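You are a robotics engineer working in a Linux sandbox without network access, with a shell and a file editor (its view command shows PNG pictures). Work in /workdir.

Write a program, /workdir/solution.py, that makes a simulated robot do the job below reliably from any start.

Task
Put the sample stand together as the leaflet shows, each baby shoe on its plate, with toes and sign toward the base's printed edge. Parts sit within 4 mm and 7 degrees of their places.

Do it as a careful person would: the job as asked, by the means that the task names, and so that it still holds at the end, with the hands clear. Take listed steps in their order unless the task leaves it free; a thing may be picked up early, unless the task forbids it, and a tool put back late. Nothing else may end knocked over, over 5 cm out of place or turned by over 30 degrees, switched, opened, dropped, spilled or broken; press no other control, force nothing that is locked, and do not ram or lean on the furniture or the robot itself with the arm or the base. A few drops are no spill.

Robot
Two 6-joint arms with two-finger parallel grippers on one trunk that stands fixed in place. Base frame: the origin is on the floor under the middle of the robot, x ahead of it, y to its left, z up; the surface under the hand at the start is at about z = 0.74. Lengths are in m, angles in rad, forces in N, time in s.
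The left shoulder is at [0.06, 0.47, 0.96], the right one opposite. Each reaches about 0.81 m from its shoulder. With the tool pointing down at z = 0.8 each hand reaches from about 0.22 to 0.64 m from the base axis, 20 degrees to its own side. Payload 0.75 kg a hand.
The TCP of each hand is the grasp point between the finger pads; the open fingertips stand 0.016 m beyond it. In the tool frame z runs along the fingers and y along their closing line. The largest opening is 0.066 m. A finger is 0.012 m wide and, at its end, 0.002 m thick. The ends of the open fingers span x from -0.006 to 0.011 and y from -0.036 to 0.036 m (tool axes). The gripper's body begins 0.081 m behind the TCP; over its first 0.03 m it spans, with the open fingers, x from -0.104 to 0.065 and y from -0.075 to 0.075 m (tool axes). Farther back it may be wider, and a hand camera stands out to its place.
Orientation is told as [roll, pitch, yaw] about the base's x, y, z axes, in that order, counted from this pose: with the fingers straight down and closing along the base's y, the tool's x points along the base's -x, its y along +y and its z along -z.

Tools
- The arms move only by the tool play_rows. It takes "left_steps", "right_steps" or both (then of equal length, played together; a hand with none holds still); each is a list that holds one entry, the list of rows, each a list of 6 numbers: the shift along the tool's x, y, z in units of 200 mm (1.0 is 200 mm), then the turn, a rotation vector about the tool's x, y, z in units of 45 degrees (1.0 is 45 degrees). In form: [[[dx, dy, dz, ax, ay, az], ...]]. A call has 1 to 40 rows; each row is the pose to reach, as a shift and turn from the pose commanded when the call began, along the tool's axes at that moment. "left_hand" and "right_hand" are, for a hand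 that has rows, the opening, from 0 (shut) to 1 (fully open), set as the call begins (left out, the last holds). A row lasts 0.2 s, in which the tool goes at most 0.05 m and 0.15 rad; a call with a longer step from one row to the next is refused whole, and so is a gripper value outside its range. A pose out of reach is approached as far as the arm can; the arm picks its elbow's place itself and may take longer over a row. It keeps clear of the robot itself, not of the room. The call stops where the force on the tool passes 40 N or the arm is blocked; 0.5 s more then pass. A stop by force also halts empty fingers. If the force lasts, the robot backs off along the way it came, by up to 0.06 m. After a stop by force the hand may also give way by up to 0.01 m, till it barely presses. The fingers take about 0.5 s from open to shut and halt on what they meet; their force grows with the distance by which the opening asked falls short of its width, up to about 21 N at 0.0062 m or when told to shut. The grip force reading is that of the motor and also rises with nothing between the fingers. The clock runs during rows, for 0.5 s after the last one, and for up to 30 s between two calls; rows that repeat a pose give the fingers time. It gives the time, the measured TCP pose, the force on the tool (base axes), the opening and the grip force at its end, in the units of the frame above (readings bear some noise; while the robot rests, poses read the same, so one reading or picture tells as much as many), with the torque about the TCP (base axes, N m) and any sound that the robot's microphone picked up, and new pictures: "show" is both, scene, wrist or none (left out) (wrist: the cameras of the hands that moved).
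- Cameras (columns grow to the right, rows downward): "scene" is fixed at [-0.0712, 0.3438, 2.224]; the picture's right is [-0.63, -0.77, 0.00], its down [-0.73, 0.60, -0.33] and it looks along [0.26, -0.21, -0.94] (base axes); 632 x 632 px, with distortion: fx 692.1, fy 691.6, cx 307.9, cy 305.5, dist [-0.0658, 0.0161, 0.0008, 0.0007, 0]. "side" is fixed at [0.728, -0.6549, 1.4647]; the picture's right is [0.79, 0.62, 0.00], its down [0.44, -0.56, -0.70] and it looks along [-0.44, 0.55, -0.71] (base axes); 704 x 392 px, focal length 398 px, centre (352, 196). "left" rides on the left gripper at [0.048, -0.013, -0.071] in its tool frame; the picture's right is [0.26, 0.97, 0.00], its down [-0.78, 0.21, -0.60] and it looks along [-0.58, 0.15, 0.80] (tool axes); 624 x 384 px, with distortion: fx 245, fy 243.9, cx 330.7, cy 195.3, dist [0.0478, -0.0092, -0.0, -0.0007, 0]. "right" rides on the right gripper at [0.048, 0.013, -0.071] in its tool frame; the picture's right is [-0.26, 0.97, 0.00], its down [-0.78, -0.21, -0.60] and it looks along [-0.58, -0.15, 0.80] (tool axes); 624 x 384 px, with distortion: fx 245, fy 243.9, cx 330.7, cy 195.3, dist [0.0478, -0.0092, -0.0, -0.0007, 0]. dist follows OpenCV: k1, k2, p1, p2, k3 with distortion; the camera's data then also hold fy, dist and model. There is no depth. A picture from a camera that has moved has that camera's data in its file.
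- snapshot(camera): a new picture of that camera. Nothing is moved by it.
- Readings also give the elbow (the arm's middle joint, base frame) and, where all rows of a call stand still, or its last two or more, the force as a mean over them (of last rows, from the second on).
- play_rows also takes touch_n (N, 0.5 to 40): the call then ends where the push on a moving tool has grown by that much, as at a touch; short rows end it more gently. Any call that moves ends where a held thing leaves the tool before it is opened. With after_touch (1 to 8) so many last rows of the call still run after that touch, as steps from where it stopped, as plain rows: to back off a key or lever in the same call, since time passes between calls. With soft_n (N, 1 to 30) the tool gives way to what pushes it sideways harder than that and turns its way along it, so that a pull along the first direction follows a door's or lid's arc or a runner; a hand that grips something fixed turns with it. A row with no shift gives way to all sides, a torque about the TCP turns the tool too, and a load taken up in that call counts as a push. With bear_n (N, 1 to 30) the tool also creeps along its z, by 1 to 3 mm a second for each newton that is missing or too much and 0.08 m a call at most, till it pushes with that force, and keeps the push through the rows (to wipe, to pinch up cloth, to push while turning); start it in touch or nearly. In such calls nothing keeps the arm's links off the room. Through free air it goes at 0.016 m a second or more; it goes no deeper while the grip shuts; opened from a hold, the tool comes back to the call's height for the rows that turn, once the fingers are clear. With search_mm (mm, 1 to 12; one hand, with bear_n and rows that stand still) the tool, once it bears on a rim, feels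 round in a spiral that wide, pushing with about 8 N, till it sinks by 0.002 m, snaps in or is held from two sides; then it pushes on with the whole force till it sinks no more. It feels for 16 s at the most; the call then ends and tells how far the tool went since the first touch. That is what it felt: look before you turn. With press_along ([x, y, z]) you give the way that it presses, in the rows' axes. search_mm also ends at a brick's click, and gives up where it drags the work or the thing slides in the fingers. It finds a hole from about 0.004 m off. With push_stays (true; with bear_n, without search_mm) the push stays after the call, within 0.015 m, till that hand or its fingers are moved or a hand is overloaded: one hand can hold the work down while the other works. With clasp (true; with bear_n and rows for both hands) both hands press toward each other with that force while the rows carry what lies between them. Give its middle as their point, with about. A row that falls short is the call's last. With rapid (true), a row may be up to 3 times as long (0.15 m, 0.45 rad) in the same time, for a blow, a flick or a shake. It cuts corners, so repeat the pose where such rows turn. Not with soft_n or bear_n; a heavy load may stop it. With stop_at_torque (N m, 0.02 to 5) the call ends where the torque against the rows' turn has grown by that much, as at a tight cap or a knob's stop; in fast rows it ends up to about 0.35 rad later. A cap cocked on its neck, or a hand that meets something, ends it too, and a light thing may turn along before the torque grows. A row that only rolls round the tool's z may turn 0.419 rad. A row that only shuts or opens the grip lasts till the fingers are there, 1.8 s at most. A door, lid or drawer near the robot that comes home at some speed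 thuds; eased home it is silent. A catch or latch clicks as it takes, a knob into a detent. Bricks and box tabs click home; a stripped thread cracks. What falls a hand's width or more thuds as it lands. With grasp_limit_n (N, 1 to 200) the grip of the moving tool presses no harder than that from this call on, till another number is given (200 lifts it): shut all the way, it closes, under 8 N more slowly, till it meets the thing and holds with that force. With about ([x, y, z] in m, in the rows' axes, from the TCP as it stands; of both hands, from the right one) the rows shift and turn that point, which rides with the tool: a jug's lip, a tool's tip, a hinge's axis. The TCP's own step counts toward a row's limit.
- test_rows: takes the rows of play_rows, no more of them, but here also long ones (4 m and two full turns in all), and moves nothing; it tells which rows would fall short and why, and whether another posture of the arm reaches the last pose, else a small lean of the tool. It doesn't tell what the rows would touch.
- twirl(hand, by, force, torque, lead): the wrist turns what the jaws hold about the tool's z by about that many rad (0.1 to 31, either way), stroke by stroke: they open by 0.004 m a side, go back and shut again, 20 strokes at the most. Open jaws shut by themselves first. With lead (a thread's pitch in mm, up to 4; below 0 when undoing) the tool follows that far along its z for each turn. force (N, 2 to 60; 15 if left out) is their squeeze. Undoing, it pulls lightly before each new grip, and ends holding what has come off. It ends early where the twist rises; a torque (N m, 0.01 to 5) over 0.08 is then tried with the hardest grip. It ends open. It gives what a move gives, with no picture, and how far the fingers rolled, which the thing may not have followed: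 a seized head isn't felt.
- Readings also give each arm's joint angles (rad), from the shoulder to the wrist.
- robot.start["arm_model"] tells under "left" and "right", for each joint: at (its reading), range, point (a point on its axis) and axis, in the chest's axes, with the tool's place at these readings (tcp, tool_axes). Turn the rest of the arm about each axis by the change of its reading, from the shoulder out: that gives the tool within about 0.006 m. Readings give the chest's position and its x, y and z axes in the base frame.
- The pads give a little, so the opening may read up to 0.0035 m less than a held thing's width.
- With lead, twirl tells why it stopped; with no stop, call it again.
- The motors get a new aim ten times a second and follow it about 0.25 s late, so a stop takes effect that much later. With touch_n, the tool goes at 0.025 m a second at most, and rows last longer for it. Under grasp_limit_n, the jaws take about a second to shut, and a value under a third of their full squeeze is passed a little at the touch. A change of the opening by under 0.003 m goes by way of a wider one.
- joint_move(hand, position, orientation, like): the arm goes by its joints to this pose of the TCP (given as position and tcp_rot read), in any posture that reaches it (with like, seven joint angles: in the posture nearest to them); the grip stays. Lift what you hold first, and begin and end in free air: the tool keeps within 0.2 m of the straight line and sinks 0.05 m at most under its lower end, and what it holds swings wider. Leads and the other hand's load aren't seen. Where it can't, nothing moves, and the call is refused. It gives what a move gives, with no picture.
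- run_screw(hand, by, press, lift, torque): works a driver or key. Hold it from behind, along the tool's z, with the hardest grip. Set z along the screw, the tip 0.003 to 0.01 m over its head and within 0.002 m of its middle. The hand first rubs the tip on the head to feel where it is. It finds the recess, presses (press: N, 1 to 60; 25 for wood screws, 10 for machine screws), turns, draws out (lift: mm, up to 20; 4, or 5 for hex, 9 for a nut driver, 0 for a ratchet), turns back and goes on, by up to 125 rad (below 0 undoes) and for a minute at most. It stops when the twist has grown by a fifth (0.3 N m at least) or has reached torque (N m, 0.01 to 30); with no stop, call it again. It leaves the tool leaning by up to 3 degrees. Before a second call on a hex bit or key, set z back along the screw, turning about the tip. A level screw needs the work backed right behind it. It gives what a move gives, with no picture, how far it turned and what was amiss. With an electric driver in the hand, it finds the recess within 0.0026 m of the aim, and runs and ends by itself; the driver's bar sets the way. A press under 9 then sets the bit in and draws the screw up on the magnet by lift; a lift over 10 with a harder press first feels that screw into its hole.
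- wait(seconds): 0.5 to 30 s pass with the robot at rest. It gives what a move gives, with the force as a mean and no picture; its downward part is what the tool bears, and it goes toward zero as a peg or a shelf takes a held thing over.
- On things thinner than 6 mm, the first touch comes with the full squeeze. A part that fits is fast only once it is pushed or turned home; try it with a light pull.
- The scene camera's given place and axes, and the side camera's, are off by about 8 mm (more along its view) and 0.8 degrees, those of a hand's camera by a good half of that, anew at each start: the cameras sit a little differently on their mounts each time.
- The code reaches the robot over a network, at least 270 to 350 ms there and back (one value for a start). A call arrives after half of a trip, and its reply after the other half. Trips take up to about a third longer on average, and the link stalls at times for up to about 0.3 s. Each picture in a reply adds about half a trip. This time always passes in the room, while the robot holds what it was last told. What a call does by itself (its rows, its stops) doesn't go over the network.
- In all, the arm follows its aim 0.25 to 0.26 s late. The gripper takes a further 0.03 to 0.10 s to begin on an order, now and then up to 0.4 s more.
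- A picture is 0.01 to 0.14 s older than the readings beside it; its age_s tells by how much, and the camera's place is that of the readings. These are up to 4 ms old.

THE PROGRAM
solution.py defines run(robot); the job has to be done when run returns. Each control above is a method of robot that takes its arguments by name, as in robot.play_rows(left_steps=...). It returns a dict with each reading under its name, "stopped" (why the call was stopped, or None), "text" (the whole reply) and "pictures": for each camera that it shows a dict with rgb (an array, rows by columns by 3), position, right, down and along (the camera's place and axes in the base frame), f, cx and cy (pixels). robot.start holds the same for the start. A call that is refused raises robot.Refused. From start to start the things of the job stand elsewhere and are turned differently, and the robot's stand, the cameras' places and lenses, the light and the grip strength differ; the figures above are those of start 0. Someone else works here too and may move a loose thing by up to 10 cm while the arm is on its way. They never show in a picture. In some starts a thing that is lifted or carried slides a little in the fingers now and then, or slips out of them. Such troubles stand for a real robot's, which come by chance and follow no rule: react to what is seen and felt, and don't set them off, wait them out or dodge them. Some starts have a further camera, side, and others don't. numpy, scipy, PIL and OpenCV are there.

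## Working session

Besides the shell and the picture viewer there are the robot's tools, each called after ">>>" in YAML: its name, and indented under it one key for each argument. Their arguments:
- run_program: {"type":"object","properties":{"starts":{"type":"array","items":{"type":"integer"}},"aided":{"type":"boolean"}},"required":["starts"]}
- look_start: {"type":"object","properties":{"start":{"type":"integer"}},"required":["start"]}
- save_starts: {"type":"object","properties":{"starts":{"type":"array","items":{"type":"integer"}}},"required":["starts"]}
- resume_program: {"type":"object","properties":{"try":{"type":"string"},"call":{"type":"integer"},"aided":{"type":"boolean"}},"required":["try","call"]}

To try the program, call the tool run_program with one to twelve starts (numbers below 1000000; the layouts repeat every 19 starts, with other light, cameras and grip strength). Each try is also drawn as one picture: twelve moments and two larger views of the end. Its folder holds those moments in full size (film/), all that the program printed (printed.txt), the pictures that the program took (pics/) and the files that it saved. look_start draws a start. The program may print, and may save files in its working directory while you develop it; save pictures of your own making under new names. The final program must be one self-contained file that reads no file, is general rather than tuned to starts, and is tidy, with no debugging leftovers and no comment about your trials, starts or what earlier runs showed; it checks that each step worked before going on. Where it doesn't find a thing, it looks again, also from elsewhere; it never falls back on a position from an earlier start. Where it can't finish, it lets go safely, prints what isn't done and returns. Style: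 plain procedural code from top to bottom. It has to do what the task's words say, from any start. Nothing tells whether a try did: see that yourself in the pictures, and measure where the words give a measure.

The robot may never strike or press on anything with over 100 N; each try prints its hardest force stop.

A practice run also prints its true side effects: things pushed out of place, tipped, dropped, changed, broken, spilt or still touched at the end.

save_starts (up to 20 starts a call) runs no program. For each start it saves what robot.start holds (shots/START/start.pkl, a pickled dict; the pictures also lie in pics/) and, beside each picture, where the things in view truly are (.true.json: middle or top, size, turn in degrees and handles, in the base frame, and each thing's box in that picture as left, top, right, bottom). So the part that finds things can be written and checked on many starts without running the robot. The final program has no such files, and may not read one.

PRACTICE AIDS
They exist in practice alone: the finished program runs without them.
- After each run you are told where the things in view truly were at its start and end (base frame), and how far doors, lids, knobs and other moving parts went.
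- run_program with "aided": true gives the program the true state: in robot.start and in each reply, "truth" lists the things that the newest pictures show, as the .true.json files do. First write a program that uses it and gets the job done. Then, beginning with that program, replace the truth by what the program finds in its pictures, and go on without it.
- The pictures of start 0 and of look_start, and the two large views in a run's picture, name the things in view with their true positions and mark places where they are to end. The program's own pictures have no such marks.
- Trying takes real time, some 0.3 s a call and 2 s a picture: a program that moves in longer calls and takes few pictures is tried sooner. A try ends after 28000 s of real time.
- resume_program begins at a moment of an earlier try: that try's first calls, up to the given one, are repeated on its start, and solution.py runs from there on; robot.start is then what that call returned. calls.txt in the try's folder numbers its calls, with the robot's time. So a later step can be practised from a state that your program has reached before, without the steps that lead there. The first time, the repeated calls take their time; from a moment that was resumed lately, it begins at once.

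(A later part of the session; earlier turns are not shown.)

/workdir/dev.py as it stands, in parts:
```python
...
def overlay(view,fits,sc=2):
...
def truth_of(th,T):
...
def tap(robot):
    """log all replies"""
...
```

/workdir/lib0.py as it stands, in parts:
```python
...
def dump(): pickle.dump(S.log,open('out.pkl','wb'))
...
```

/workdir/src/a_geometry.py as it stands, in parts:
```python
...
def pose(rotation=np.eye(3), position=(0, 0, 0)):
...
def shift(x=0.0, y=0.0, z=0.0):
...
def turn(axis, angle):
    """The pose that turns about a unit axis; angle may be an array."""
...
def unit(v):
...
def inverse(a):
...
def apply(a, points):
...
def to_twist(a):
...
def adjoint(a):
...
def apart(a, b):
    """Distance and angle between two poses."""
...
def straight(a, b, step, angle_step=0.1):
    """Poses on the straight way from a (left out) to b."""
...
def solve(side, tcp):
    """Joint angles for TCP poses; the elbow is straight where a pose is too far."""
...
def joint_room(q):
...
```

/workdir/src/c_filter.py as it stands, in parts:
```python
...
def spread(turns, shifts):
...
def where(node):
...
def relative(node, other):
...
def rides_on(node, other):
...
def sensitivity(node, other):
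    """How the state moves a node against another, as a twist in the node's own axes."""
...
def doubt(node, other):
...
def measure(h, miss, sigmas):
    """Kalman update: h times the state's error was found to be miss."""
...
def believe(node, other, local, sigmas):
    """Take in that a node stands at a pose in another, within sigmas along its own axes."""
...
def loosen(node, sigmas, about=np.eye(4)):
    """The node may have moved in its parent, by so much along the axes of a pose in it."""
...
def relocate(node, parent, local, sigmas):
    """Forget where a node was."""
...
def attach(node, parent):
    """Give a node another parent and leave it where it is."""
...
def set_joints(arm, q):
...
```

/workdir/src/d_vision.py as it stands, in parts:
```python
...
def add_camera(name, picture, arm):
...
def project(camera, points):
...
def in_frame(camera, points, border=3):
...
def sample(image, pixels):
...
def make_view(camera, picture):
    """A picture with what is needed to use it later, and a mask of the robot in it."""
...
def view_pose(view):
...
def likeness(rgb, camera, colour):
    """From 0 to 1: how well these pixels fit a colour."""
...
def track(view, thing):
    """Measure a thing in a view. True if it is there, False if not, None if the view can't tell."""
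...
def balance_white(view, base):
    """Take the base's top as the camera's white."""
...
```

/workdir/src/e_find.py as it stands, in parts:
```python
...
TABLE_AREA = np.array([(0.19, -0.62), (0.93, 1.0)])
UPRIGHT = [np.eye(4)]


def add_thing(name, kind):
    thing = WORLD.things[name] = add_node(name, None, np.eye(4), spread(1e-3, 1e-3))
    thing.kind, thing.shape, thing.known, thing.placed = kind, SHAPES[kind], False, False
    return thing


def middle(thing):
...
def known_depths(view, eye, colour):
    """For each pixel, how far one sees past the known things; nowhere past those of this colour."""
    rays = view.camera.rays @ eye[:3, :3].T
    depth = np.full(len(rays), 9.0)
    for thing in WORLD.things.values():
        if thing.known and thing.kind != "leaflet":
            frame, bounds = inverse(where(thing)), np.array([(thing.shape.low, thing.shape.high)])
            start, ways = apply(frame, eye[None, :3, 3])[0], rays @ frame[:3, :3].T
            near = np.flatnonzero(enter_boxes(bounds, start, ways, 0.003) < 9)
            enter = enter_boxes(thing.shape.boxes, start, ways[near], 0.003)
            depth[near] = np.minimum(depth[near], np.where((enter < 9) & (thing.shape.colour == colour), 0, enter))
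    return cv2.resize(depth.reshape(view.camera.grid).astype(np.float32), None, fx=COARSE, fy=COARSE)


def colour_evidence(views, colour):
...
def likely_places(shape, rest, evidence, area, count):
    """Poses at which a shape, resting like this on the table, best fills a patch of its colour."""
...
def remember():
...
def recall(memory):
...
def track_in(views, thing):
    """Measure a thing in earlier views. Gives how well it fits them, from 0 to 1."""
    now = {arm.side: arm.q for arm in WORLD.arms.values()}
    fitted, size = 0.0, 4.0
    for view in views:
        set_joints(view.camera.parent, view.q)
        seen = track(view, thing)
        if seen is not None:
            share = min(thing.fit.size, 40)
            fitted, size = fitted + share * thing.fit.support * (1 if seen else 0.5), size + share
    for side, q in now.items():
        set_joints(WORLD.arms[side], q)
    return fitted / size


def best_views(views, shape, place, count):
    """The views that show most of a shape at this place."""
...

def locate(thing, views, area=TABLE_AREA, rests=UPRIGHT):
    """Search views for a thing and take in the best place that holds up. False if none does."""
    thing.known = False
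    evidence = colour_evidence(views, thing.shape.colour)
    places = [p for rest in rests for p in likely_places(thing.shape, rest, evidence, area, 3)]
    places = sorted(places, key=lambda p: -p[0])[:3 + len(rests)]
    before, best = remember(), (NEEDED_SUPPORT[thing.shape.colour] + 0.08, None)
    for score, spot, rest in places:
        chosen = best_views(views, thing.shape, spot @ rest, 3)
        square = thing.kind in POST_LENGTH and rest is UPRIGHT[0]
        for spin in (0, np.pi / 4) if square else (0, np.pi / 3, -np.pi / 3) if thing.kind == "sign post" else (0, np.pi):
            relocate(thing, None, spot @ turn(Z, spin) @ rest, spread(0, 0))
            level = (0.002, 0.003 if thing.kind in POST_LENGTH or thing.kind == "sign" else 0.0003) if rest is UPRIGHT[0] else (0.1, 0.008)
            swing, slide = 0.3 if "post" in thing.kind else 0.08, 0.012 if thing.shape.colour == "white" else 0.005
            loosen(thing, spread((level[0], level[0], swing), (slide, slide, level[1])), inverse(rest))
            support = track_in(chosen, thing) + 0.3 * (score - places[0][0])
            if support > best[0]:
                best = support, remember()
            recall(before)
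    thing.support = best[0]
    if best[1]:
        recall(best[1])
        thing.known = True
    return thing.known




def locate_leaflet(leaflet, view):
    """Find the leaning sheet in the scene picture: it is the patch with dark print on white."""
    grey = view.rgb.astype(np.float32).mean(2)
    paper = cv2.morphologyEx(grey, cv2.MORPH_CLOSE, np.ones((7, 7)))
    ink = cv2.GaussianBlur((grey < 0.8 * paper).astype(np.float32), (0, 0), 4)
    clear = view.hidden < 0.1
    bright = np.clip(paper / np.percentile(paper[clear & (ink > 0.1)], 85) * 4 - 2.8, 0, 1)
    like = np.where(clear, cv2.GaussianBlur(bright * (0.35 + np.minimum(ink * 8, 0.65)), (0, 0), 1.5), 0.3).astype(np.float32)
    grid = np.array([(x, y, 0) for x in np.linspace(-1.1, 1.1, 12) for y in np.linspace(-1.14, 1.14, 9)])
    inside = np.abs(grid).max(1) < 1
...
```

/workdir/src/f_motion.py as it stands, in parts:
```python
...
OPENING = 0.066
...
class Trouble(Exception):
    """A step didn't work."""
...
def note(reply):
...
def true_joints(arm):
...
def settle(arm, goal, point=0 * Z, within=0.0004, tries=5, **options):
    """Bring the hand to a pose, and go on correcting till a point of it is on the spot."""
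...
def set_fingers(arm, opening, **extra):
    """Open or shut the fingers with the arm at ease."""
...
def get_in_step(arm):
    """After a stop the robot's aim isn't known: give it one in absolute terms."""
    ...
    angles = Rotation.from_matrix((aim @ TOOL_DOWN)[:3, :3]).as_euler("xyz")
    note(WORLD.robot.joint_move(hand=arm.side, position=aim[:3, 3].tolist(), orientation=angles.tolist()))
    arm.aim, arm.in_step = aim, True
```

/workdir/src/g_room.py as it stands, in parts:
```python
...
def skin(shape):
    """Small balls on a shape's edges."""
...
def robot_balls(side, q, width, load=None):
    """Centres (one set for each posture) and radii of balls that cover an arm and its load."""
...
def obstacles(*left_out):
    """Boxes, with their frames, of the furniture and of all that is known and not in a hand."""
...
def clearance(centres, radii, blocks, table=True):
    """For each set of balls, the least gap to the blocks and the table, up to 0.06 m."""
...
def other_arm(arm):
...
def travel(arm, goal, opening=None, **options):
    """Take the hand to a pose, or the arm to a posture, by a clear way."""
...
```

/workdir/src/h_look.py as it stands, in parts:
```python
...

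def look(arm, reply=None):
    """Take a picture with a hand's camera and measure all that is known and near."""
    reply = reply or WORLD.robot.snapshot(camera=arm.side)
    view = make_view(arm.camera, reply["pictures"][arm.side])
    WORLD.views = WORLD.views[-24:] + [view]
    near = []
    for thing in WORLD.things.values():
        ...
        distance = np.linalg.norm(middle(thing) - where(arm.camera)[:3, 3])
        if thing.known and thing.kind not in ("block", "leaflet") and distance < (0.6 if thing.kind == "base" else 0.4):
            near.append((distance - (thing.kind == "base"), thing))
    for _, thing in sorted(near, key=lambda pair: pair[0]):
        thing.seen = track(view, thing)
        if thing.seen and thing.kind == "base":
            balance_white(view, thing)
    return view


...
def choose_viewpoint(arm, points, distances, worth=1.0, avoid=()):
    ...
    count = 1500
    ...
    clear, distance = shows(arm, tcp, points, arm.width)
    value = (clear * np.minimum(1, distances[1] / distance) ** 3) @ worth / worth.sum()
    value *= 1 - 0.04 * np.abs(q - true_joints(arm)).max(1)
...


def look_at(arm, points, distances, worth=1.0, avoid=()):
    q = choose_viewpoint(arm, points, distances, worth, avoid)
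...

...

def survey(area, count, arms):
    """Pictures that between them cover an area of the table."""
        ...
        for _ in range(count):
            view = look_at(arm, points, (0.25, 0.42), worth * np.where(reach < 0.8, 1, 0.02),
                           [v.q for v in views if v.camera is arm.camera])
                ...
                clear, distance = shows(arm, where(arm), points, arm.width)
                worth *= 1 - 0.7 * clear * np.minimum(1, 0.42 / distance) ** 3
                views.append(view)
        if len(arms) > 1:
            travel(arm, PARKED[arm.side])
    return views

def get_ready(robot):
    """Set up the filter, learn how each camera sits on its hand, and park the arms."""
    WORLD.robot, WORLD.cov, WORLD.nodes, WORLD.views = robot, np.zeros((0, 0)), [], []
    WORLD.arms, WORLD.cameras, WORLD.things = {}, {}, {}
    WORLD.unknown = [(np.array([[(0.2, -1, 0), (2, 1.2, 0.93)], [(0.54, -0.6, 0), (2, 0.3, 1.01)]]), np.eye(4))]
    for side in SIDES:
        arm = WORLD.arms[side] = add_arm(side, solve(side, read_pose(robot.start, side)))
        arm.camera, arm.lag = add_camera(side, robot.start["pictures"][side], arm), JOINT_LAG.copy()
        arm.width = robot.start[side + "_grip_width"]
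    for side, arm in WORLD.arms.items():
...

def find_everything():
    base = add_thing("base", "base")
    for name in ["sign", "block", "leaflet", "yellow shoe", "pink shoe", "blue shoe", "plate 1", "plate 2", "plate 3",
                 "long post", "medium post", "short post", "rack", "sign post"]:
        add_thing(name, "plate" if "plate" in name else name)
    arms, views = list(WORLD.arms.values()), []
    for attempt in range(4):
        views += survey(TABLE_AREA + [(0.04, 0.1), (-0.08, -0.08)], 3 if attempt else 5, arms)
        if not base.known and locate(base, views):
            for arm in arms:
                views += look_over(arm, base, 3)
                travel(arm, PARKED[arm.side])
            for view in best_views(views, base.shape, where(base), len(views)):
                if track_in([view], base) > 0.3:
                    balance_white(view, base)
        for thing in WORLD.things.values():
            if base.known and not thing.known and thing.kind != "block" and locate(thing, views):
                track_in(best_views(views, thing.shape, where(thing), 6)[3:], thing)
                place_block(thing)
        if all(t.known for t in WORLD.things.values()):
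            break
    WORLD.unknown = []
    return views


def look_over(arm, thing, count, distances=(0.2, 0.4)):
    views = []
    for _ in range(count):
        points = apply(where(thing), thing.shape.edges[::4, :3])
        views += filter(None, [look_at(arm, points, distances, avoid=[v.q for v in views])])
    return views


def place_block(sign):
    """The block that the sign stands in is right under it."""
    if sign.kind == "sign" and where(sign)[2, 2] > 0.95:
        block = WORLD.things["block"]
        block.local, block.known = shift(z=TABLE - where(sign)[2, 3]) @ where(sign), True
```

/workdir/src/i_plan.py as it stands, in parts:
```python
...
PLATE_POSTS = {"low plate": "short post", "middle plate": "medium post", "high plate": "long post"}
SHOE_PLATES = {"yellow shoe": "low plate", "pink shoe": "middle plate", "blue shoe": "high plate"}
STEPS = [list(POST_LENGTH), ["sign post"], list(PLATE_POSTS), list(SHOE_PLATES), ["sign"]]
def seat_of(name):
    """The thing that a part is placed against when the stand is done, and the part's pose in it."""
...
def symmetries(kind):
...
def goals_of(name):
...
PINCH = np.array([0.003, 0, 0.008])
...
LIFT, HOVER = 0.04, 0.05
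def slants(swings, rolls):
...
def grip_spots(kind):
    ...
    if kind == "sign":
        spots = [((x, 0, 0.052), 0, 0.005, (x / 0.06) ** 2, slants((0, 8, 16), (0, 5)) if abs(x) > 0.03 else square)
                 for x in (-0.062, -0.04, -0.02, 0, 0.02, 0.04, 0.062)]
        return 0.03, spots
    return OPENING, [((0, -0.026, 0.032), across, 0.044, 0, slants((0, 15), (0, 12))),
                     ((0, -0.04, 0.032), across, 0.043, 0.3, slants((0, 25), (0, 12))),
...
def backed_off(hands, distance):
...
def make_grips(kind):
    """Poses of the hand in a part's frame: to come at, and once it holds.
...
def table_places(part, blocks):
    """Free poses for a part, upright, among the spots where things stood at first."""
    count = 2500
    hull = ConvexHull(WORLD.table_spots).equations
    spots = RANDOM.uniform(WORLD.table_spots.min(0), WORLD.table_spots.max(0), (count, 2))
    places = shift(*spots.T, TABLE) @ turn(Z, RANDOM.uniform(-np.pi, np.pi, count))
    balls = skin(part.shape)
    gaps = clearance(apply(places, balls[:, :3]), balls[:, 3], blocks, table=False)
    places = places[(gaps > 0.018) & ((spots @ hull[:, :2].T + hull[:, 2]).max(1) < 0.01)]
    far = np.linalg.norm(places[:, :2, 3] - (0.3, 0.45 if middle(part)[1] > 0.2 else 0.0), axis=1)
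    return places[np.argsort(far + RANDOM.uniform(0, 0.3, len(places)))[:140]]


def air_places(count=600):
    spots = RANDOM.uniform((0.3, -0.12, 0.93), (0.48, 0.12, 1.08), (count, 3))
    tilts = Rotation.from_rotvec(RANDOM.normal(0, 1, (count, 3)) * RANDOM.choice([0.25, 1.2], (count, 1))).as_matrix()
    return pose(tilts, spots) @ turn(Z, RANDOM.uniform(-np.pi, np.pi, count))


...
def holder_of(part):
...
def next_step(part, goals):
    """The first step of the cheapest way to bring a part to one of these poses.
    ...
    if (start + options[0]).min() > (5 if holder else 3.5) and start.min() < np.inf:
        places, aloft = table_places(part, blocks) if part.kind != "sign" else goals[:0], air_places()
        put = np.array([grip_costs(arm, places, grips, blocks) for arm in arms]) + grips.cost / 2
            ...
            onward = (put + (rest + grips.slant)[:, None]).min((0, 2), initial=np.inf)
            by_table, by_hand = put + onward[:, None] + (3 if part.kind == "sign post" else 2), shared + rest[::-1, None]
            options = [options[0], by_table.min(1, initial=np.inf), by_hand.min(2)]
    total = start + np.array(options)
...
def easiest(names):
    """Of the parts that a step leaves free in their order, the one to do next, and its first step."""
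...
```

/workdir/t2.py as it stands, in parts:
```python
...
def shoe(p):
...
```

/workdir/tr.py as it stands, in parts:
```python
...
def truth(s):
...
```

```bash
cd /workdir; python3 - <<'E'
s=open('src/i_plan.py').read()
s=s.replace('''        spots = [((x, 0, 0.052), 0, 0.005, (x / 0.06) ** 2, slants((0, 8, 16), (0, 5)) if abs(x) > 0.03 else square)
                 for x in (-0.062, -0.04, -0.02, 0, 0.02, 0.04, 0.062)]
        return 0.03, spots
''','''        return 0.03, [((x, 0, 0.052), 0, 0.005, (x / 0.06) ** 2, slants((0, 8, 16), (0, 7, 14)) if abs(x) > 0.03 else square)
                      for x in (-0.062, -0.04, -0.02, 0, 0.02, 0.04, 0.062)]
''')
s=s.replace('''    count = 2500
    hull = ConvexHull(WORLD.table_spots).equations
    spots = RANDOM.uniform(WORLD.table_spots.min(0), WORLD.table_spots.max(0), (count, 2))
    places = shift(*spots.T, TABLE) @ turn(Z, RANDOM.uniform(-np.pi, np.pi, count))
    balls = skin(part.shape)
    gaps = clearance(apply(places, balls[:, :3]), balls[:, 3], blocks, table=False)
    places = places[(gaps > 0.018) & ((spots @ hull[:, :2].T + hull[:, 2]).max(1) < 0.01)]
    far = np.linalg.norm(places[:, :2, 3] - (0.3, 0.45 if middle(part)[1] > 0.2 else 0.0), axis=1)
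    return places[np.argsort(far + RANDOM.uniform(0, 0.3, len(places)))[:140]]


def air_places(count=600):
    spots = RANDOM.uniform((0.3, -0.12, 0.93), (0.48, 0.12, 1.08), (count, 3))
    tilts = Rotation.from_rotvec(RANDOM.normal(0, 1, (count, 3)) * RANDOM.choice([0.25, 1.2], (count, 1))).as_matrix()
    return pose(tilts, spots) @ turn(Z, RANDOM.uniform(-np.pi, np.pi, count))
''','''    dice, count = np.random.default_rng(part.troubles), 2500
    hull = ConvexHull(WORLD.table_spots).equations
    spots = dice.uniform(WORLD.table_spots.min(0), WORLD.table_spots.max(0), (count, 2))
    places, balls = shift(*spots.T, TABLE) @ turn(Z, dice.uniform(-np.pi, np.pi, count)), skin(part.shape)
    free = clearance(apply(places, balls[:, :3]), balls[:, 3], blocks, table=False) > 0.018
    free &= (spots @ hull[:, :2].T + hull[:, 2]).max(1) < 0.01
    far = np.linalg.norm(spots - (0.3, 0.45 if middle(part)[1] > 0.2 else 0.0), axis=1) + dice.uniform(0, 0.3, count)
    return places[free][np.argsort(far[free])[:140]]


def air_places(part):
    dice, count = np.random.default_rng(part.troubles), 600
    spots = dice.uniform((0.3, -0.15, 0.93), (0.48, 0.1, 1.08), (count, 3))
    tilts = Rotation.from_rotvec(dice.normal(0, 1, (count, 3)) * dice.choice([0.25, 1.2], (count, 1))).as_matrix()
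    return pose(tilts, spots) @ turn(Z, dice.uniform(-np.pi, np.pi, count))
''')
s=s.replace("goals[:0], air_places()","goals[:0], air_places(part)")
s=s.replace('''            by_table, by_hand = put + onward[:, None] + (3 if part.kind == "sign post" else 2), shared + rest[::-1, None]
''','''            by_table = put + onward[:, None] + 2 + (part.kind == "sign post") + part.puts
            by_hand = shared + rest[::-1, None]
''')
open('src/i_plan.py','w').write(s)

s=open('src/e_find.py').read()
s=s.replace('''    thing.kind, thing.shape, thing.known, thing.placed = kind, SHAPES[kind], False, False
''','''    thing.kind, thing.shape, thing.known, thing.placed, thing.seen = kind, SHAPES[kind], False, False, None
    thing.troubles = thing.puts = thing.misses = thing.shunned = 0
''')
s=s.replace('''UPRIGHT = [np.eye(4)]
''','''UPRIGHT = np.eye(4)


def rests_of(kind):
    """How a thing may lie once it has fallen: on the table or on the base."""
    if "post" in kind:
        lying = [shift(y=SHAPES[kind].high[2] / 2) @ turn(X, np.pi / 2)]
        lying += [lying[0] @ turn(Y, -0.074 * 0) @ turn(Z, np.pi / 2)] * 0
    elif "shoe" in kind:
        lying = [turn(Y, side * angle) @ shift(z=-0.03) for side in (-1, 1) for angle in (1.7, 2.4)]
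    else:
        lying = {"plate": [turn(X, 0.045) @ turn(Y, np.pi)], "sign": [turn(X, -np.pi / 2) @ shift(z=-0.035)]}.get(kind, [])
    lying = [shift(z=-apply(rest, SHAPES[kind].corners)[:, 2].min()) @ rest for rest in lying]
    return [UPRIGHT] + lying + [shift(z=BASE_TOP) @ rest for rest in [UPRIGHT] + lying[:2] if lying]
'''.replace('''        lying += [lying[0] @ turn(Y, -0.074 * 0) @ turn(Z, np.pi / 2)] * 0
''',''))
s=s.replace('''            frame, bounds = inverse(where(thing)), np.array([(thing.shape.low, thing.shape.high)])
''','''            carried = view.camera.parent and rides_on(thing, view.camera.parent)
            frame = inverse(eye @ relative(thing, view.camera) if carried else where(thing))
            bounds = np.array([(thing.shape.low, thing.shape.high)])
''')
s=s.replace('''        set_joints(view.camera.parent, view.q)
''','''        if view.camera.parent:
            set_joints(view.camera.parent, view.q)
''')
a=s.index('def locate(thing'); b=s.index('def locate_leaflet')
s=s[:a]+'''def face_sign(sign, views):
    """Turn the sign round if its purple face shows on the side taken for its back."""
    grid, front = np.array([(x, 0, z) for x in np.linspace(-0.065, 0.065, 9) for z in np.linspace(0.02, 0.064, 5)]), 0
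    for view in views:
        placed = inverse(view_pose(view)) @ where(sign)
        pixels = project(view.camera, apply(placed, grid))[None]
        clear = in_frame(view.camera, apply(placed, grid)) & (sample(view.hidden, pixels)[0] < 0.1)
        like = likeness(sample(view.rgb, pixels)[0].astype(np.float32), view.camera, "sign")
        eye = inverse(placed)[:3, 3] - grid.mean(0)
        front -= (like - 0.3) @ clear * eye[1] / np.linalg.norm(eye) ** 3
    if front < 0:
        change = np.eye(len(WORLD.cov))
        change[sign.at, sign.at] = adjoint(turn(Z, np.pi))
        sign.local, WORLD.cov = sign.local @ turn(Z, np.pi), change @ WORLD.cov @ change.T


def locate(thing, views, area=TABLE_AREA, rests=(UPRIGHT,)):
    """Search views for a thing and take in the best place that holds up. False if none does."""
    was_known, thing.known = thing.known, False
    evidence = colour_evidence(views, thing.shape.colour)
    places = [p for rest in rests for p in likely_places(thing.shape, rest, evidence, area, 3)]
    places = sorted(places, key=lambda p: -p[0])[:2 + len(rests)]
    before, best = remember(), (NEEDED_SUPPORT[thing.shape.colour] + 0.08, None)
    for score, spot, rest in places:
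        chosen, upright = best_views(views, thing.shape, spot @ rest, 3), rest[2, 2] > 0.99
        spins = (0, 180)
        if upright and "post" in thing.kind:
            spins = range(0, 180 if thing.kind == "sign post" else 90, 30)
        for spin in np.radians(spins):
            relocate(thing, None, spot @ turn(Z, spin) @ rest, spread(0, 0))
            lean, height = (0.002, 0.004 if thing.kind in (*POST_LENGTH, "sign") else 0.0003) if upright else (0.12, 0.005)
            swing, slide = 0.15 if "post" in thing.kind else 0.08, 0.012 if thing.kind == "base" else 0.005
            loosen(thing, spread((lean, lean, swing), (slide, slide, height)), inverse(rest))
            support = track_in(chosen, thing) + 0.3 * (score - places[0][0])
            if support > best[0]:
                best = support, remember()
            recall(before)
    thing.support, thing.known = best[0], was_known or bool(best[1])
    if best[1]:
        recall(best[1])
        thing.misses = 0
        if thing.kind == "sign":
            face_sign(thing, views)
    return bool(best[1])


def track_afresh(view, thing, guesses, sigmas, about=UPRIGHT):
    """Measure a thing that may have moved, from several guesses at its pose in its parent."""
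    before, best = remember(), (0, None)
    for guess in guesses:
        thing.local = guess
        loosen(thing, sigmas, about)
        if track(view, thing) and thing.fit.support > best[0]:
            best = thing.fit.support, remember(), thing.fit
        recall(before)
    if best[1]:
        recall(best[1])
        thing.fit, thing.seen, thing.misses = best[2], True, 0
    return bool(best[1])


'''+s[b:]
open('src/e_find.py','w').write(s)

s=open('src/h_look.py').read()
s=s.replace('''def look(arm, reply=None):
    """Take a picture with a hand's camera and measure all that is known and near."""
    reply = reply or WORLD.robot.snapshot(camera=arm.side)
    view = make_view(arm.camera, reply["pictures"][arm.side])
    WORLD.views = WORLD.views[-24:] + [view]
''','''def look(arm, reply=None, skip=None):
    """Take a picture with a hand's camera and measure all that is known and near."""
    reply = reply or WORLD.robot.snapshot(camera=arm.side)
    view = make_view(arm.camera, reply["pictures"][arm.side])
''')
s=s.replace('''        if thing.known and thing.kind not in ("block", "leaflet") and distance < (0.6 if thing.kind == "base" else 0.4):
''','''        if thing.known and thing is not skip and thing.kind != "block" and distance < (0.6 if thing.kind == "base" else 0.4):
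''')
s=s.replace('''        thing.seen = track(view, thing)
''','''        thing.seen = track(view, thing)
        thing.misses = 0 if thing.seen else thing.misses + (thing.seen is False)
''')
s=s.replace("WORLD.robot, WORLD.cov, WORLD.nodes, WORLD.views = robot, np.zeros((0, 0)), [], []","WORLD.robot, WORLD.cov, WORLD.nodes = robot, np.zeros((0, 0)), []")
a=s.index('def find_everything'); b=s.index('def look_over')
s=s[:a]+'''def find_everything():
    """Look the table over till every thing is found."""
    base, leaflet = add_thing("base", "base"), add_thing("leaflet", "leaflet")
    for name in ["sign", "block", *SHOE_PLATES, *PLATE_POSTS, "long post", "medium post", "short post", "rack", "sign post"]:
        add_thing(name, "plate" if name in PLATE_POSTS else name)
    wanted = [thing for thing in WORLD.things.values() if thing.kind not in ("block", "leaflet")]
    arms, views = list(WORLD.arms.values()), []
    scene = add_camera("scene", WORLD.robot.start["pictures"]["scene"], None)
    for attempt in range(4):
        views += survey(TABLE_AREA + [(0.04, 0.1), (-0.08, -0.08)], 3 if attempt else 5, arms)
        if not base.known and locate(base, views):
            for arm in arms:
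                views += look_over(arm, base, 2)
                park(arm)
            for view in best_views(views, base.shape, where(base), len(views)):
                if track_in([view], base) > 0.3:
                    balance_white(view, base)
        if base.known and not leaflet.known:
            view = make_view(scene, WORLD.robot.snapshot(camera="scene")["pictures"]["scene"])
            if track(view, base):
                balance_white(view, base)
            if locate_leaflet(leaflet, view):
                track_in(best_views(views, leaflet.shape, where(leaflet), 3), leaflet)
        for thing in wanted:
            if base.known and not thing.known and locate(thing, views):
                track_in(best_views(views, thing.shape, where(thing), 6)[3:], thing)
                place_block(thing)
        if all(thing.known or (thing.kind == "rack" and attempt) for thing in wanted):
            break
    else:
        raise Trouble("not found: " + ", ".join(thing.name for thing in wanted if not thing.known))
    WORLD.unknown = [] if leaflet.known else WORLD.unknown[1:]
    WORLD.table_spots = np.array([middle(thing)[:2] for thing in wanted if thing.known])


def find_again(thing, fallen=False):
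    """Search for a thing that isn't where it was: round about there first, then farther and farther."""
    near, views, blind = middle(thing)[:2], [], WORLD.unknown
    arms = sorted(WORLD.arms.values(), key=lambda arm: np.linalg.norm(SHOULDER[arm.side][:2] - near))
    for reach, count, lookers in ((0.13, 2, 1), (0.2, 3, 1), (0.35, 3, 2), (1.5, 5, 2)):
        area = np.clip([near - reach, near + reach], *TABLE_AREA)
        height = TABLE + min(thing.shape.high[2], 0.08 if fallen else 1)
        WORLD.unknown = blind + [(np.array([[(*near - 0.12, 0), (*near + 0.12, height)]]), UPRIGHT)]
        try:
            for arm in arms[:lookers]:
                make_way(arm)
                views += survey(area, count, [arm], (0.17, 0.3) if reach < 0.3 else (0.25, 0.42))
        finally:
            WORLD.unknown = blind
        if locate(thing, views, area, rests_of(thing.kind) if fallen or reach > 0.15 else (UPRIGHT,)):
            place_block(thing)
            return True
    return False


def park(arm):
    if np.abs(true_joints(arm) - PARKED[arm.side]).max() > 0.1:
        travel(arm, PARKED[arm.side])


def make_way(arm):
    park(other_arm(arm))


'''+s[b:]
s=s.replace('''def survey(area, count, arms):''','''def survey(area, count, arms, distances=(0.25, 0.42)):''').replace("look_at(arm, points, (0.25, 0.42), worth","look_at(arm, points, distances, worth").replace("np.minimum(1, 0.42 / distance) ** 3","np.minimum(1, distances[1] / distance) ** 3")
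s=s.replace('''            travel(arm, PARKED[arm.side])
    return views''','''            park(arm)
    return views''')
s=s.replace('''    WORLD.unknown = [(np.array([[(0.2, -1, 0), (2, 1.2, 0.93)], [(0.54, -0.6, 0), (2, 0.3, 1.01)]]), np.eye(4))]
''','''    # Till things are found, the hands stay above the tallest part and, farther out, the leaflet.
    WORLD.unknown = [(np.array([[(x, -1, 0), (2, y, z)]]), UPRIGHT) for x, y, z in ((0.2, 1.2, 0.93), (0.6, 0.3, 1.01))]
''')
s=s.replace('''    if sign.kind == "sign" and where(sign)[2, 2] > 0.95:''','''    if sign.kind == "sign" and where(sign)[2, 2] > 0.95 and where(sign)[2, 3] < TABLE + 0.015:''')
open('src/h_look.py','w').write(s)

s=open('src/f_motion.py').read()
s=s.replace('''    note(WORLD.robot.joint_move(hand=arm.side, position=aim[:3, 3].tolist(), orientation=angles.tolist()))
''','''    try:
        note(WORLD.robot.joint_move(hand=arm.side, position=aim[:3, 3].tolist(), orientation=angles.tolist()))
    except WORLD.robot.Refused as refusal:
        print(f"the {arm.name} keeps its last aim: {refusal}")
''')
open('src/f_motion.py','w').write(s)
E
cat > src/j_act.py <<'E'
# ---------------------------------------------------------------- taking hold and letting go

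SLIDE = spread((0.004, 0.08, 0.004), (0.005, 0.0002, 0.005))


def confirm(arm, thing, reply=None):
    """Look at a thing that the hand is about to go near; it may have been moved meanwhile."""
    view = look(arm, reply)
    if thing.seen is None and thing.fit is None or thing.seen is False:
        guesses = [thing.local @ turn(Z, spin) for spin in ((0, -0.5, 0.5) if "post" in thing.kind else (0,))]
        if not track_afresh(view, thing, guesses, spread((0.01, 0.01, 0.12), (0.006, 0.006, 0.002))):
            thing.misses = 9
            raise Trouble(f"the {thing.name} isn't seen where it was")
    return view


def in_fingers(arm, part):
    return part.grip.width - 0.003 - 0.004 * (part.grip.width > 0.01) < arm.width < part.grip.width + 0.012


def check_hold(arm, part, reply=None):
    """Look with a part in hand, and take in whether it has slid in the fingers."""
    if not in_fingers(arm, part):
        raise Trouble(f"the {part.name} is no longer in the {arm.name}")
    view = look(arm, reply, skip=part)
    before, was, tight = remember(), part.local, doubt(part, arm.camera)
    pinch = inverse(part.local) @ shift(*PINCH)
    for scale in (1, 3):
        if track_afresh(view, part, [was], SLIDE * scale, pinch):
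            moved = part.fit.twist
            if moved @ np.linalg.solve(tight + part.fit.cov * 2 + 1e-8 * np.eye(6), moved) > 14:
                return view
            break
    recall(before)
    part.seen = track(view, part)
    return view


def take_hold(arm, part, grip):
    """Come at a part, looking again on the way, and shut the fingers on it."""
    goal = lambda back: backed_off(where(part) @ grip.hand, back)
    planned = where(part)
    confirm(arm, part, travel(arm, goal(grip.back + 0.01), grip.opening, show="wrist", rest=3))
    distance, angle = apart(planned, where(part))
    if distance > 0.015 or angle > 0.12:
        return False
    arm.near = True
    confirm(arm, part, glide(arm, [goal(grip.back)], show="wrist"))
    look(arm, glide(arm, [goal(0.018)], show="wrist"))
    if part.seen is False and part.fit.support < 0.15:
        raise Trouble(f"the {part.name} isn't between the fingers")
    settle(arm, goal(0.018), PINCH, 0.002, 2)
    settle(arm, goal(0), PINCH, 0.0008, 3)
    set_fingers(arm, 0)
    if not in_fingers(arm, Bag(grip=grip)):
        part.misses = 9 * (holder_of(part) is None)
        raise Trouble(f"the {arm.name} has missed the {part.name}")
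    attach(part, arm)
    part.grip, part.placed = grip, False
    # The fingers bring the part to their middle and, unless the grip is rough, turn it square.
    pinch, slant = inverse(part.local) @ shift(*PINCH), np.abs(to_twist(inverse(grip.hand) @ grip.held)).max()
    loosen(part, spread((0.03 + slant, 0.01, 0.04 + slant), (0.0003, 0.003, 0.0003)), pinch)
    if not grip.rough:
        held = grip.held @ shift(*PINCH)
        miss = to_twist(inverse(held) @ inverse(part.local) @ shift(*PINCH))
        soft = 3 if "shoe" in part.kind else 1
        measure((adjoint(inverse(pinch)) @ sensitivity(part, arm))[[0, 2, 4]], miss[[0, 2, 4]], np.multiply((0.012, 0.012, 0.0005), soft))
    return True


def pick(arm, part, grip):
    make_way(arm)
    if take_hold(arm, part, grip):
        up = where(part)[:3, 2] if part.kind == "sign" else Z
        reply = glide(arm, [shift(*up * LIFT) @ where(arm)], 0.004, show="wrist")
        arm.near = False
        if grip.rough:
            pinch = inverse(part.local) @ shift(*PINCH)
            turned = [part.local @ pose(position=pinch[:3, 3]) @ turn(Z, spin) @ pose(position=-pinch[:3, 3])
                      for spin in np.radians((0, -15, 15, -30, 30))]
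            track_afresh(look(arm, reply, skip=part), part, turned, spread((0.06, 0.04, 0.1), 0.001), pinch)
        check_hold(arm, part, reply)


def back_away(arm, distance):
    """Draw the hand back along its fingers, or else straight up."""
    ways = [backed_off(where(arm), distance), shift(z=distance) @ where(arm), shift(z=0.02) @ backed_off(where(arm), 0.02)]
    rooms = [joint_room(solve(arm.side, straight(where(arm), way, 0.01))).min() for way in ways]
    reply = glide(arm, [ways[np.argmax(np.minimum(rooms, -0.03))]], 0.007, show="wrist")
    arm.near = False
    return reply


def let_go(arm, part, support):
    """Open the fingers and draw back; the part now rests on the support (None is the table)."""
    attach(part, support)
    loosen(part, spread(0.025, (0.0008, 0.0008, 0.002)))
    set_fingers(arm, part.grip.opening)
    return back_away(arm, part.grip.back)


def carry(arm, part, place):
    """Bring the part in hand to a pose."""
    make_way(arm)
    return check_hold(arm, part, travel(arm, place @ inverse(part.local), show="wrist", rest=3))


def put(arm, part, place):
    """Stand a part on the table, to take it up again with a better grip."""
    part.puts += 1
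    carry(arm, part, shift(z=LIFT) @ place)
    arm.near = True
    check_hold(arm, part, glide(arm, [shift(z=0.008) @ place @ inverse(part.local)], show="wrist"))
    glide(arm, [shift(z=0.005) @ place @ inverse(part.local)])
    glide(arm, [shift(z=-0.002) @ place @ inverse(part.local)], 0.001, free=False)
    reply = let_go(arm, part, None)
    believe(part, None, place, spread((0.002, 0.002, 9), (9, 9, 0.0003)))
    confirm(arm, part, reply)


def pass_over(giver, part, place, grip):
    """Hold the part out for the other hand, and let go once that has it."""
    carry(giver, part, place)
    taker, first = other_arm(giver), part.grip
    loosen(part, spread(0.004, 0.0005))
    if take_hold(taker, part, grip):
        set_fingers(giver, first.opening)
        back_away(giver, first.back)
        taker.near = False
        park(giver)
        loosen(part, SLIDE / 4, inverse(part.local) @ shift(*PINCH))
        check_hold(taker, part, note(WORLD.robot.wait(seconds=0.5)) and None)


# ---------------------------------------------------------------- setting parts in


def entry_of(name):
    """How a part goes in: tilted, it dips a corner short of the opening and slides on till it catches.

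    A post rocks in its hole and goes along with the slide, so the slide has to outrun it.
    """
    diagonals, depth = [(1, 1), (-1, -1), (1, -1), (-1, 1)], BASE_TOP - HOLE_FLOOR
    rock = lambda length: (HOLE - POST) / depth * (length - depth / 2)
    if name in HOLES:
        return Bag(depth=depth, tilt=0.14, dip=0.0016, ways=diagonals, short=0.0016, past=0.0012)
    if name in PLATE_POSTS:
        past = rock(POST_LENGTH[PLATE_POSTS[name]]) + 0.0015
        return Bag(depth=SOCKET_DEPTH, tilt=-0.14, dip=0.0028, ways=diagonals, short=0.0022, past=past)
    return Bag(depth=SIGN_POST_TOP - SLOT_FLOOR, tilt=0.18, dip=0.001, ways=[(0, 1), (0, -1)], short=0.001,
               past=rock(SIGN_POST_TOP) + 0.001)


def sight_host(arm, part, host, reply):
    check_hold(arm, part, reply)
    for thing in (host, WORLD.things["base"]):
        if thing.seen is False and thing.misses > 1 and not host.seen:
            thing.misses = 9
            raise Trouble(f"the {thing.name} isn't seen where it was")


def insert(arm, part, symmetry):
    """Work the part in hand into its hole, socket or slot, and push it home."""
    (host, seat), entry = seat_of(part.name), entry_of(part.name)
    mouth = lambda: where(host) @ seat @ shift(z=entry.depth)
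    height = lambda: (inverse(mouth()) @ where(part) @ inverse(symmetry))[2, 3]

    def hand_at(way, along, z, tilt=1.0):
        lean = turn(unit(np.cross(Z, (*way, 0))), entry.tilt * tilt)
        return mouth() @ shift(*np.multiply(way, along), z) @ lean @ symmetry @ inverse(part.local)

    for attempt in range(4):
        q = solve(arm.side, np.array([hand_at(way, 0, 0) for way in entry.ways]))
        gaps = clearance(*robot_balls(arm.side, q, arm.width), obstacles())
        ease = np.minimum(joint_room(q) / 0.15, 1) + np.minimum(gaps / 0.012, 1) - 0.3 * (np.arange(len(q)) != (attempt + part.troubles) % len(q))
        way, wider = entry.ways[ease.argmax()], 0.0006 * attempt
        short, past, over = -entry.short - wider, entry.past + wider, entry.dip + 0.003
        sight_host(arm, part, host, glide(arm, [hand_at(way, short, over + 0.006)], show="wrist"))
        arm.near = True
        sight_host(arm, part, host, glide(arm, [hand_at(way, short, over)], show="wrist"))
        settle(arm, hand_at(way, short, over), (part.local @ inverse(symmetry))[:3, 3], 0.0005)
        glide(arm, [hand_at(way, short, -0.001)], 0.001, free=False)
        glide(arm, [hand_at(way, past, -0.0025)], 0.0007, free=False)
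        glide(arm, [hand_at(way, past - 0.0007, -0.0045)], 0.001, free=False)
        if height() < -0.0015:
            glide(arm, [hand_at(way, past / 3, -0.0065, 0.3), hand_at(way, 0, -0.008, 0)], 0.0015, free=False)
            for _ in range(6):
                was = height()
                goal = max(was - 0.006, -entry.depth - 0.002)
                glide(arm, [hand_at(way, 0, goal, 0)], 0.002, free=False)
                if height() > was - 0.001:
                    break
            check_hold(arm, part)
            if height() < -entry.depth + 0.005:
                return
        glide(arm, [shift(z=over + 0.004 - height()) @ where(arm)], 0.003)
    raise Trouble(f"the {part.name} doesn't go in")


def lower_shoe(arm, shoe):
    plate, seat = seat_of(shoe.name)
    hand_at = lambda z: where(plate) @ seat @ shift(z=z) @ inverse(shoe.local)
    sight_host(arm, shoe, plate, glide(arm, [hand_at(0.025)], show="wrist"))
    arm.near = True
    sight_host(arm, shoe, plate, glide(arm, [hand_at(0.01)], show="wrist"))
    settle(arm, hand_at(0.009), shoe.local[:3, 3], 0.0006)
    glide(arm, [hand_at(-0.002)], 0.0015, free=False)


def offset_from_seat(part):
    """The twist from the nearest of a part's proper poses to its pose, in the axes of its seat."""
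    host, seat = seat_of(part.name)
    twists = [to_twist(inverse(seat) @ relative(part, host) @ inverse(s)) for s in symmetries(part.kind)]
    return min(twists, key=lambda twist: np.linalg.norm(twist[:3]))


def is_seated(part):
    """What sits in a hole or socket can't be off sideways, so there the pictures get more leeway."""
    off = offset_from_seat(part)
    sideways = 0.003 if part.name in SHOE_PLATES or part.name == "sign" else 0.006
    return np.hypot(*off[3:5]) < sideways and abs(off[5]) < 0.0035 and np.linalg.norm(off[:3]) < 0.1


def set_in(arm, part, index):
    """Carry a part to its seat, set it in, let go and check."""
    (host, seat), symmetry = seat_of(part.name), symmetries(part.kind)[index]
    carry(arm, part, shift(z=HOVER) @ where(host) @ seat @ symmetry)
    if part.name in SHOE_PLATES:
        lower_shoe(arm, part)
    else:
        insert(arm, part, symmetry)
    view = look(arm, let_go(arm, part, host))
    if not part.seen:
        look_over(arm, part, 1, (0.12, 0.22))
    if not part.seen:
        confirm(arm, part)
    part.placed = is_seated(part)
    if not part.placed:
        raise Trouble(f"the {part.name} isn't in its place")
    if host.kind == "base":
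        spin = turn(Z, offset_from_seat(part)[2] * (part.kind == "plate"))
        relocate(part, host, seat @ spin @ symmetry, spread((0.005, 0.005, 0.02), 0.0003))


# ---------------------------------------------------------------- the job


def recover(part):
    """After a trouble: get the hands free, and learn what has become of the part."""
    part.troubles += 1
    for arm in WORLD.arms.values():
        if not arm.in_step:
            get_in_step(arm)
        holds = holder_of(part) is arm
        if holds and not in_fingers(arm, part):
            attach(part, None)
            part.known, holds = False, False
        if holds and arm.near:
            glide(arm, [shift(z=0.03) @ where(arm)], 0.004)
        elif arm.near:
            set_fingers(arm, max(min(arm.width + 0.02, OPENING), WORLD.grips[part.kind].opening))
            back_away(arm, 0.06)
        arm.near = False


def update_lost(part):
    """Find the part again if it is lost, and any other loose thing that has gone from its spot."""
    for thing in WORLD.things.values():
        loose = thing.parent is None and thing.kind not in ("leaflet", "block")
        if thing is part and not thing.known or loose and thing.known and thing.misses > 3:
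            if not find_again(thing, fallen=not thing.known) and thing is part:
                raise Trouble(f"the {part.name} can't be found")
            thing.misses = 0
        elif thing is part and thing.misses > 3 and not holder_of(thing):
            attach(thing, None)
            thing.known = False
            return update_lost(part)


def bring_home(part, step):
    """Carry a part to its place, in as many steps as that takes."""
    for _ in range(16):
        try:
            update_lost(part)
            step = step or next_step(part, goals_of(part.name))
            if step.what == "pick":
                pick(step.arm, part, step.grip)
            elif step.what == "put":
                put(step.arm, part, step.place)
            elif step.what == "pass":
                pass_over(step.arm, part, step.place, step.grip)
            elif step.what == "seat":
                set_in(step.arm, part, step.index)
            else:
                raise Trouble(f"no way is seen to bring the {part.name} to its place")
        except Trouble as trouble:
            print(f"{part.name}: {trouble}")
            if step and step.what == "pick" and not holder_of(part) and part.misses < 4:
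                part.shunned = part.shunned + 1.5 * (np.abs(WORLD.grips[part.kind].hand - step.grip.hand).max((1, 2)) < 0.2)
            recover(part)
        if part.placed:
            return
        step = None
    raise Trouble(f"gave up on the {part.name}")


def assemble():
    for names in STEPS:
        while todo := [name for name in names if not WORLD.things[name].placed]:
            bring_home(*easiest(todo))


def run(robot):
    get_ready(robot)
    WORLD.grips = {kind: make_grips(kind) for kind in (*HOLES, "plate", *SHOE_PLATES, "sign")}
    find_everything()
    assemble()
    for arm in WORLD.arms.values():
        park(arm)
E
sed -i 's/        arm.width = robot.start\[side + "_grip_width"\]/        arm.width, arm.near = robot.start[side + "_grip_width"], False/' src/h_look.py
cat > solution.py <<'E'
import glob
for f in sorted(glob.glob('/workdir/src/[a-z]_*.py')): exec(compile(open(f).read(),f,'exec'))
exec(open('/workdir/dev.py').read())
exec(open('/workdir/trace.py').read())
E
cat > trace.py <<'E'
import sys,traceback,functools
_run=run; LOG=open('trace.txt','w')
def say(*a): print(*a,file=LOG,flush=True)
_print=print
def print(*a,**k):
    _print(*a,**k)
    if 'file' not in k: say('!!',*a)
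def last_truth():
    for n,k,r in WORLD.log[::-1]:
        if r.get('truth'): return r['truth']
    return []
def err(t):
    e=truth_of(t,last_truth()) if t.known else None
    return f'{e[0]} y{e[1]:.1f} t{e[2]["tilt"]}' if e else '-'
def brief(v):
    if isinstance(v,Bag): return getattr(v,'name',None) or ('grip '+gdesc(v) if hasattr(v,'held') else getattr(v,'what','.'))
    if isinstance(v,np.ndarray) and v.shape==(4,4): return str(v[:3,3]*1e3)
    return '' if isinstance(v,(dict,list,np.ndarray)) else str(v)
def gdesc(g):
    H=g.held; p=apply(H,PINCH[None])[0]; return f"({p[0]*1e3:.0f},{p[1]*1e3:.0f},{p[2]*1e3:.0f})p{np.degrees(np.arctan2(-H[2,0],-H[2,2])):.0f}s{g.slant:.1f}"
def traced(n):
    f=globals()[n]
    def g(*a,**k):
        say(f'#{len(WORLD.log)}',n,*[brief(v) for v in a])
        for v in a:
            if isinstance(v,Bag) and hasattr(v,'kind') and n!='find_again': WORLD.focus=v
        r=f(*a,**k)
        if n=='set_in': say('   seated',offset_from_seat(a[1])*U)
        if n=='find_again': say('   found',r,f'{a[0].support:.2f}',err(a[0]))
        return r
    globals()[n]=g
for n in('pick','put','pass_over','set_in','find_again','recover'): traced(n)
PICS=[]
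def after_look(view,tag):
    t=getattr(WORLD,'focus',None)
    if t is None: return
    o=f'  #{len(WORLD.log)} {tag} w{view.camera.parent.width*1e3:.1f}'
    for x in [t]+([seat_of(t.name)[0]] if holder_of(t) or t.parent else []):
        o+=f" | {x.name} {x.seen} "+(f'{x.fit.support:.2f}/{x.fit.surprise:.0f} ' if x.seen is not None else '')+err(x)
    o+=''.join(f' [{x.name} {x.fit.support:.2f}/{x.fit.surprise:.0f}]' for x in WORLD.things.values() if x.seen is False and x is not t)
    say(o); cv2.imwrite(f'o{len(WORLD.log):03d}.jpg',overlay(view,[x.fit for x in WORLD.things.values() if x.seen is not None])[::-1,::-1,::-1])
_look,_hold,_glide,_find=look,check_hold,glide,find_everything
def look(arm,reply=None,skip=None):
    v=_look(arm,reply,skip)
    if skip is None: after_look(v,'look')
    return v
def check_hold(arm,part,reply=None):
    was=part.local; v=_hold(arm,part,reply); m=to_twist(inverse(was)@part.local)*U
    after_look(v,'hold'+(f' MOVED{m}' if np.abs(m).max()>1 else '')); return v
def glide(arm,goals,*a,**k):
    r=_glide(arm,goals,*a,**k); t=getattr(WORLD,'focus',None)
    if k.get('free') is False and t and holder_of(t): say(f'    #{len(WORLD.log)} at',offset_from_seat(t)*U,'aim-at',(goals[-1][:3,3]-where(arm)[:3,3])*1e3)
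    return r
def find_everything():
    try: _find()
    finally:
        o=''
        for th in WORLD.things.values():
            e=truth_of(th,WORLD.truth.values()) if th.known else None
            o+=f"{th.name} "+(f"{getattr(th,'support',0):.2f} " if th.known else 'MISSING ')+(f"{np.linalg.norm(e[0]):.0f}/{e[1]:.0f}; " if e else '; ')
        say(f'#{len(WORLD.log)}',o)
def run(robot):
    t0=time.time(); robot=tap(robot)
    try: _run(robot)
    except Exception: say(traceback.format_exc()); _print(traceback.format_exc()[-400:])
    finally:
        say('real',round(time.time()-t0),'cpu',round(time.process_time())); pickle.dump((robot.start,WORLD.log),open('log.pkl','wb'))
E
export OMP_NUM_THREADS=1 OPENBLAS_NUM_THREADS=1; sed -i 's/\[a-i\]_/[a-j]_/' t4.py; python3 t4.py 16 17; python3 -m pyflakes --version
```

```text
16: short post 0.2 l(0,0,39)p20; medium post 0.0 l(0,0,69)p20; long post 0.0 l(0,0,99)p20; sign post 0.0 l(0,0,100)p30; low plate 0.7 l(0,-12,16)p-10; middle plate 0.5 l(0,-12,16)p0; high plate 0.4 l(0,-12,16)p0; blue shoe 0.5 r(0,-26,32)p10; pink shoe 1.6 r(0,-26,32)p-40; yellow shoe 7.0 r(0,-26,32)p20 put r(0,-26,32)p20 put l(0,-26,32)p40; sign 0.3 r(20,-0,52)p40;  25s
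17: short post 1.2 l(0,-0,39)p40; medium post 0.0 l(0,0,69)p20; long post 0.0 l(0,0,99)p20; sign post 0.0 l(0,0,100)p30; low plate 0.9 l(0,-12,16)p-10; middle plate 0.5 l(0,-12,16)p0; high plate 0.4 l(0,-12,16)p0; blue shoe 0.7 l(0,-26,32)p10; yellow shoe 2.0 r(0,-26,32)p20 put l(0,-26,32)p20; pink shoe 2.3 r(0,-26,32)p20 put l(0,-26,32)p0; sign 8.1 r(40,-0,52)p25R pass l(-20,0,52)p60;  29s
python3.13: No module named pyflakes
```

>>> run_program:
  starts: [16]
  aided: true

```text
start 16: the program ran to its end; ended at 3527 s after 701 calls; force stops 0; side effects: none; picture: runs/017_start16/film.png
truly, at the start (base frame, m): stand base middle [0.328, 0.088, 0.752], turned -93.0 degrees; short post middle [0.458, 0.526, 0.767], turned -167.0 degrees; shoe plate middle [0.372, 0.546, 0.752], turned -170.0 degrees; yellow baby shoe middle [0.299, -0.23, 0.773], turned -100.0 degrees; medium post middle [0.564, 0.252, 0.787], turned -103.0 degrees; shoe plate middle [0.351, 0.406, 0.752], turned -97.0 degrees; pink baby shoe middle [0.384, -0.362, 0.773], turned -82.0 degrees; long post middle [0.587, 0.35, 0.802], turned -103.0 degrees; shoe plate middle [0.302, 0.306, 0.752], turned -101.0 degrees; light blue baby shoe middle [0.3, -0.137, 0.773], turned -88.0 degrees; sign post middle [0.443, 0.3, 0.831], turned -167.0 degrees; purple sign middle [0.455, -0.166, 0.781], turned -110.0 degrees; shoe strap middle [0.306, -0.232, 0.79], turned to -0.0 degrees (shut 0.0, open 110.0); shoe strap middle [0.391, -0.361, 0.79], turned to -0.0 degrees (shut 0.0, open 110.0); shoe strap middle [0.308, -0.137, 0.79], turned to -0.0 degrees (shut 0.0, open 110.0); sign block middle [0.455, -0.166, 0.749], turned -110.0 degrees
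truly, at the end (base frame, m): stand base middle [0.328, 0.088, 0.752], turned -93.0 degrees; short post middle [0.309, 0.189, 0.773], turned -3.0 degrees; shoe plate middle [0.307, 0.09, 0.83], turned 87.0 degrees; yellow baby shoe middle [0.311, 0.189, 0.839], turned 88.0 degrees; medium post middle [0.304, 0.089, 0.789], turned -3.0 degrees; shoe plate middle [0.309, 0.189, 0.799], turned 87.0 degrees; pink baby shoe middle [0.313, 0.09, 0.869], turned 87.0 degrees; long post middle [0.299, -0.01, 0.804], turned 177.0 degrees; shoe plate middle [0.303, -0.01, 0.86], turned 87.0 degrees; light blue baby shoe middle [0.308, -0.011, 0.899], turned 87.0 degrees; sign post middle [0.413, 0.084, 0.837], turned 87.0 degrees; purple sign middle [0.373, 0.066, 0.905], turned -83.0 degrees; shoe strap middle [0.304, 0.189, 0.856], turned to -0.0 degrees (shut 0.0, open 110.0)
truly, parts that move: shoe strap turns from 0 (shut) to 110 (open) degrees: -0 at the start, -0 to 0.1 on the way, 0.1 at the end; shoe strap turns from 0 (shut) to 110 (open) degrees: -0 at the start, -0 to -0 on the way, -0 at the end; shoe strap turns from 0 (shut) to 110 (open) degrees: -0 at the start, -0 to -0 on the way, -0 at the end; shoe strap turns from 0 (shut) to 110 (open) degrees: -0 at the start, -0 to -0 on the way, -0 at the end; shoe strap turns from 0 (shut) to 110 (open) degrees: -0 at the start, -0 to -0 on the way, -0 at the end; shoe strap turns from 0 (shut) to 110 (open) degrees: -0 at the start, -0 to -0 on the way, -0 at the end; shoe strap turns from 0 (shut) to 110 (open) degrees: -0 at the start, -0 to -0 on the way, -0 at the end; shoe strap turns from 0 (shut) to 110 (open) degrees: -0 at the start, -0 to -0 on the way, -0 at the end
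high plate: the high plate isn't seen where it was
sign: the sign isn't seen where it was
sign: the sign can't be found
sign: the sign can't be found
sign: the sign can't be found
sign: the sign can't be found
sign: the sign can't be found
sign: the sign can't be found
sign: the sign can't be found
sign: the sign can't be found
sign: the sign can't be found
sign: the sign can't be found
sign: the sign can't be found
sign: the sign can't be found
sign: the sign can't be found
sign: the sign can't be found
(most recent call last):
  File "<string>", line 64, in run
  File "/workdir/src/j_act.py", line 317, in run
    assemble()
    ~~~~~~~~^^
  File "/workdir/src/j_act.py", line 310, in assemble
    bring_home(*easiest(todo))
    ~~~~~~~~~~^^^^^^^^^^^^^^^^
  File "/workdir/src/j_act.py", line 304, in bring_home
    raise Trouble(f"gave up on the {part.name}")
<run_path>.Trouble: gave up on the sign
```

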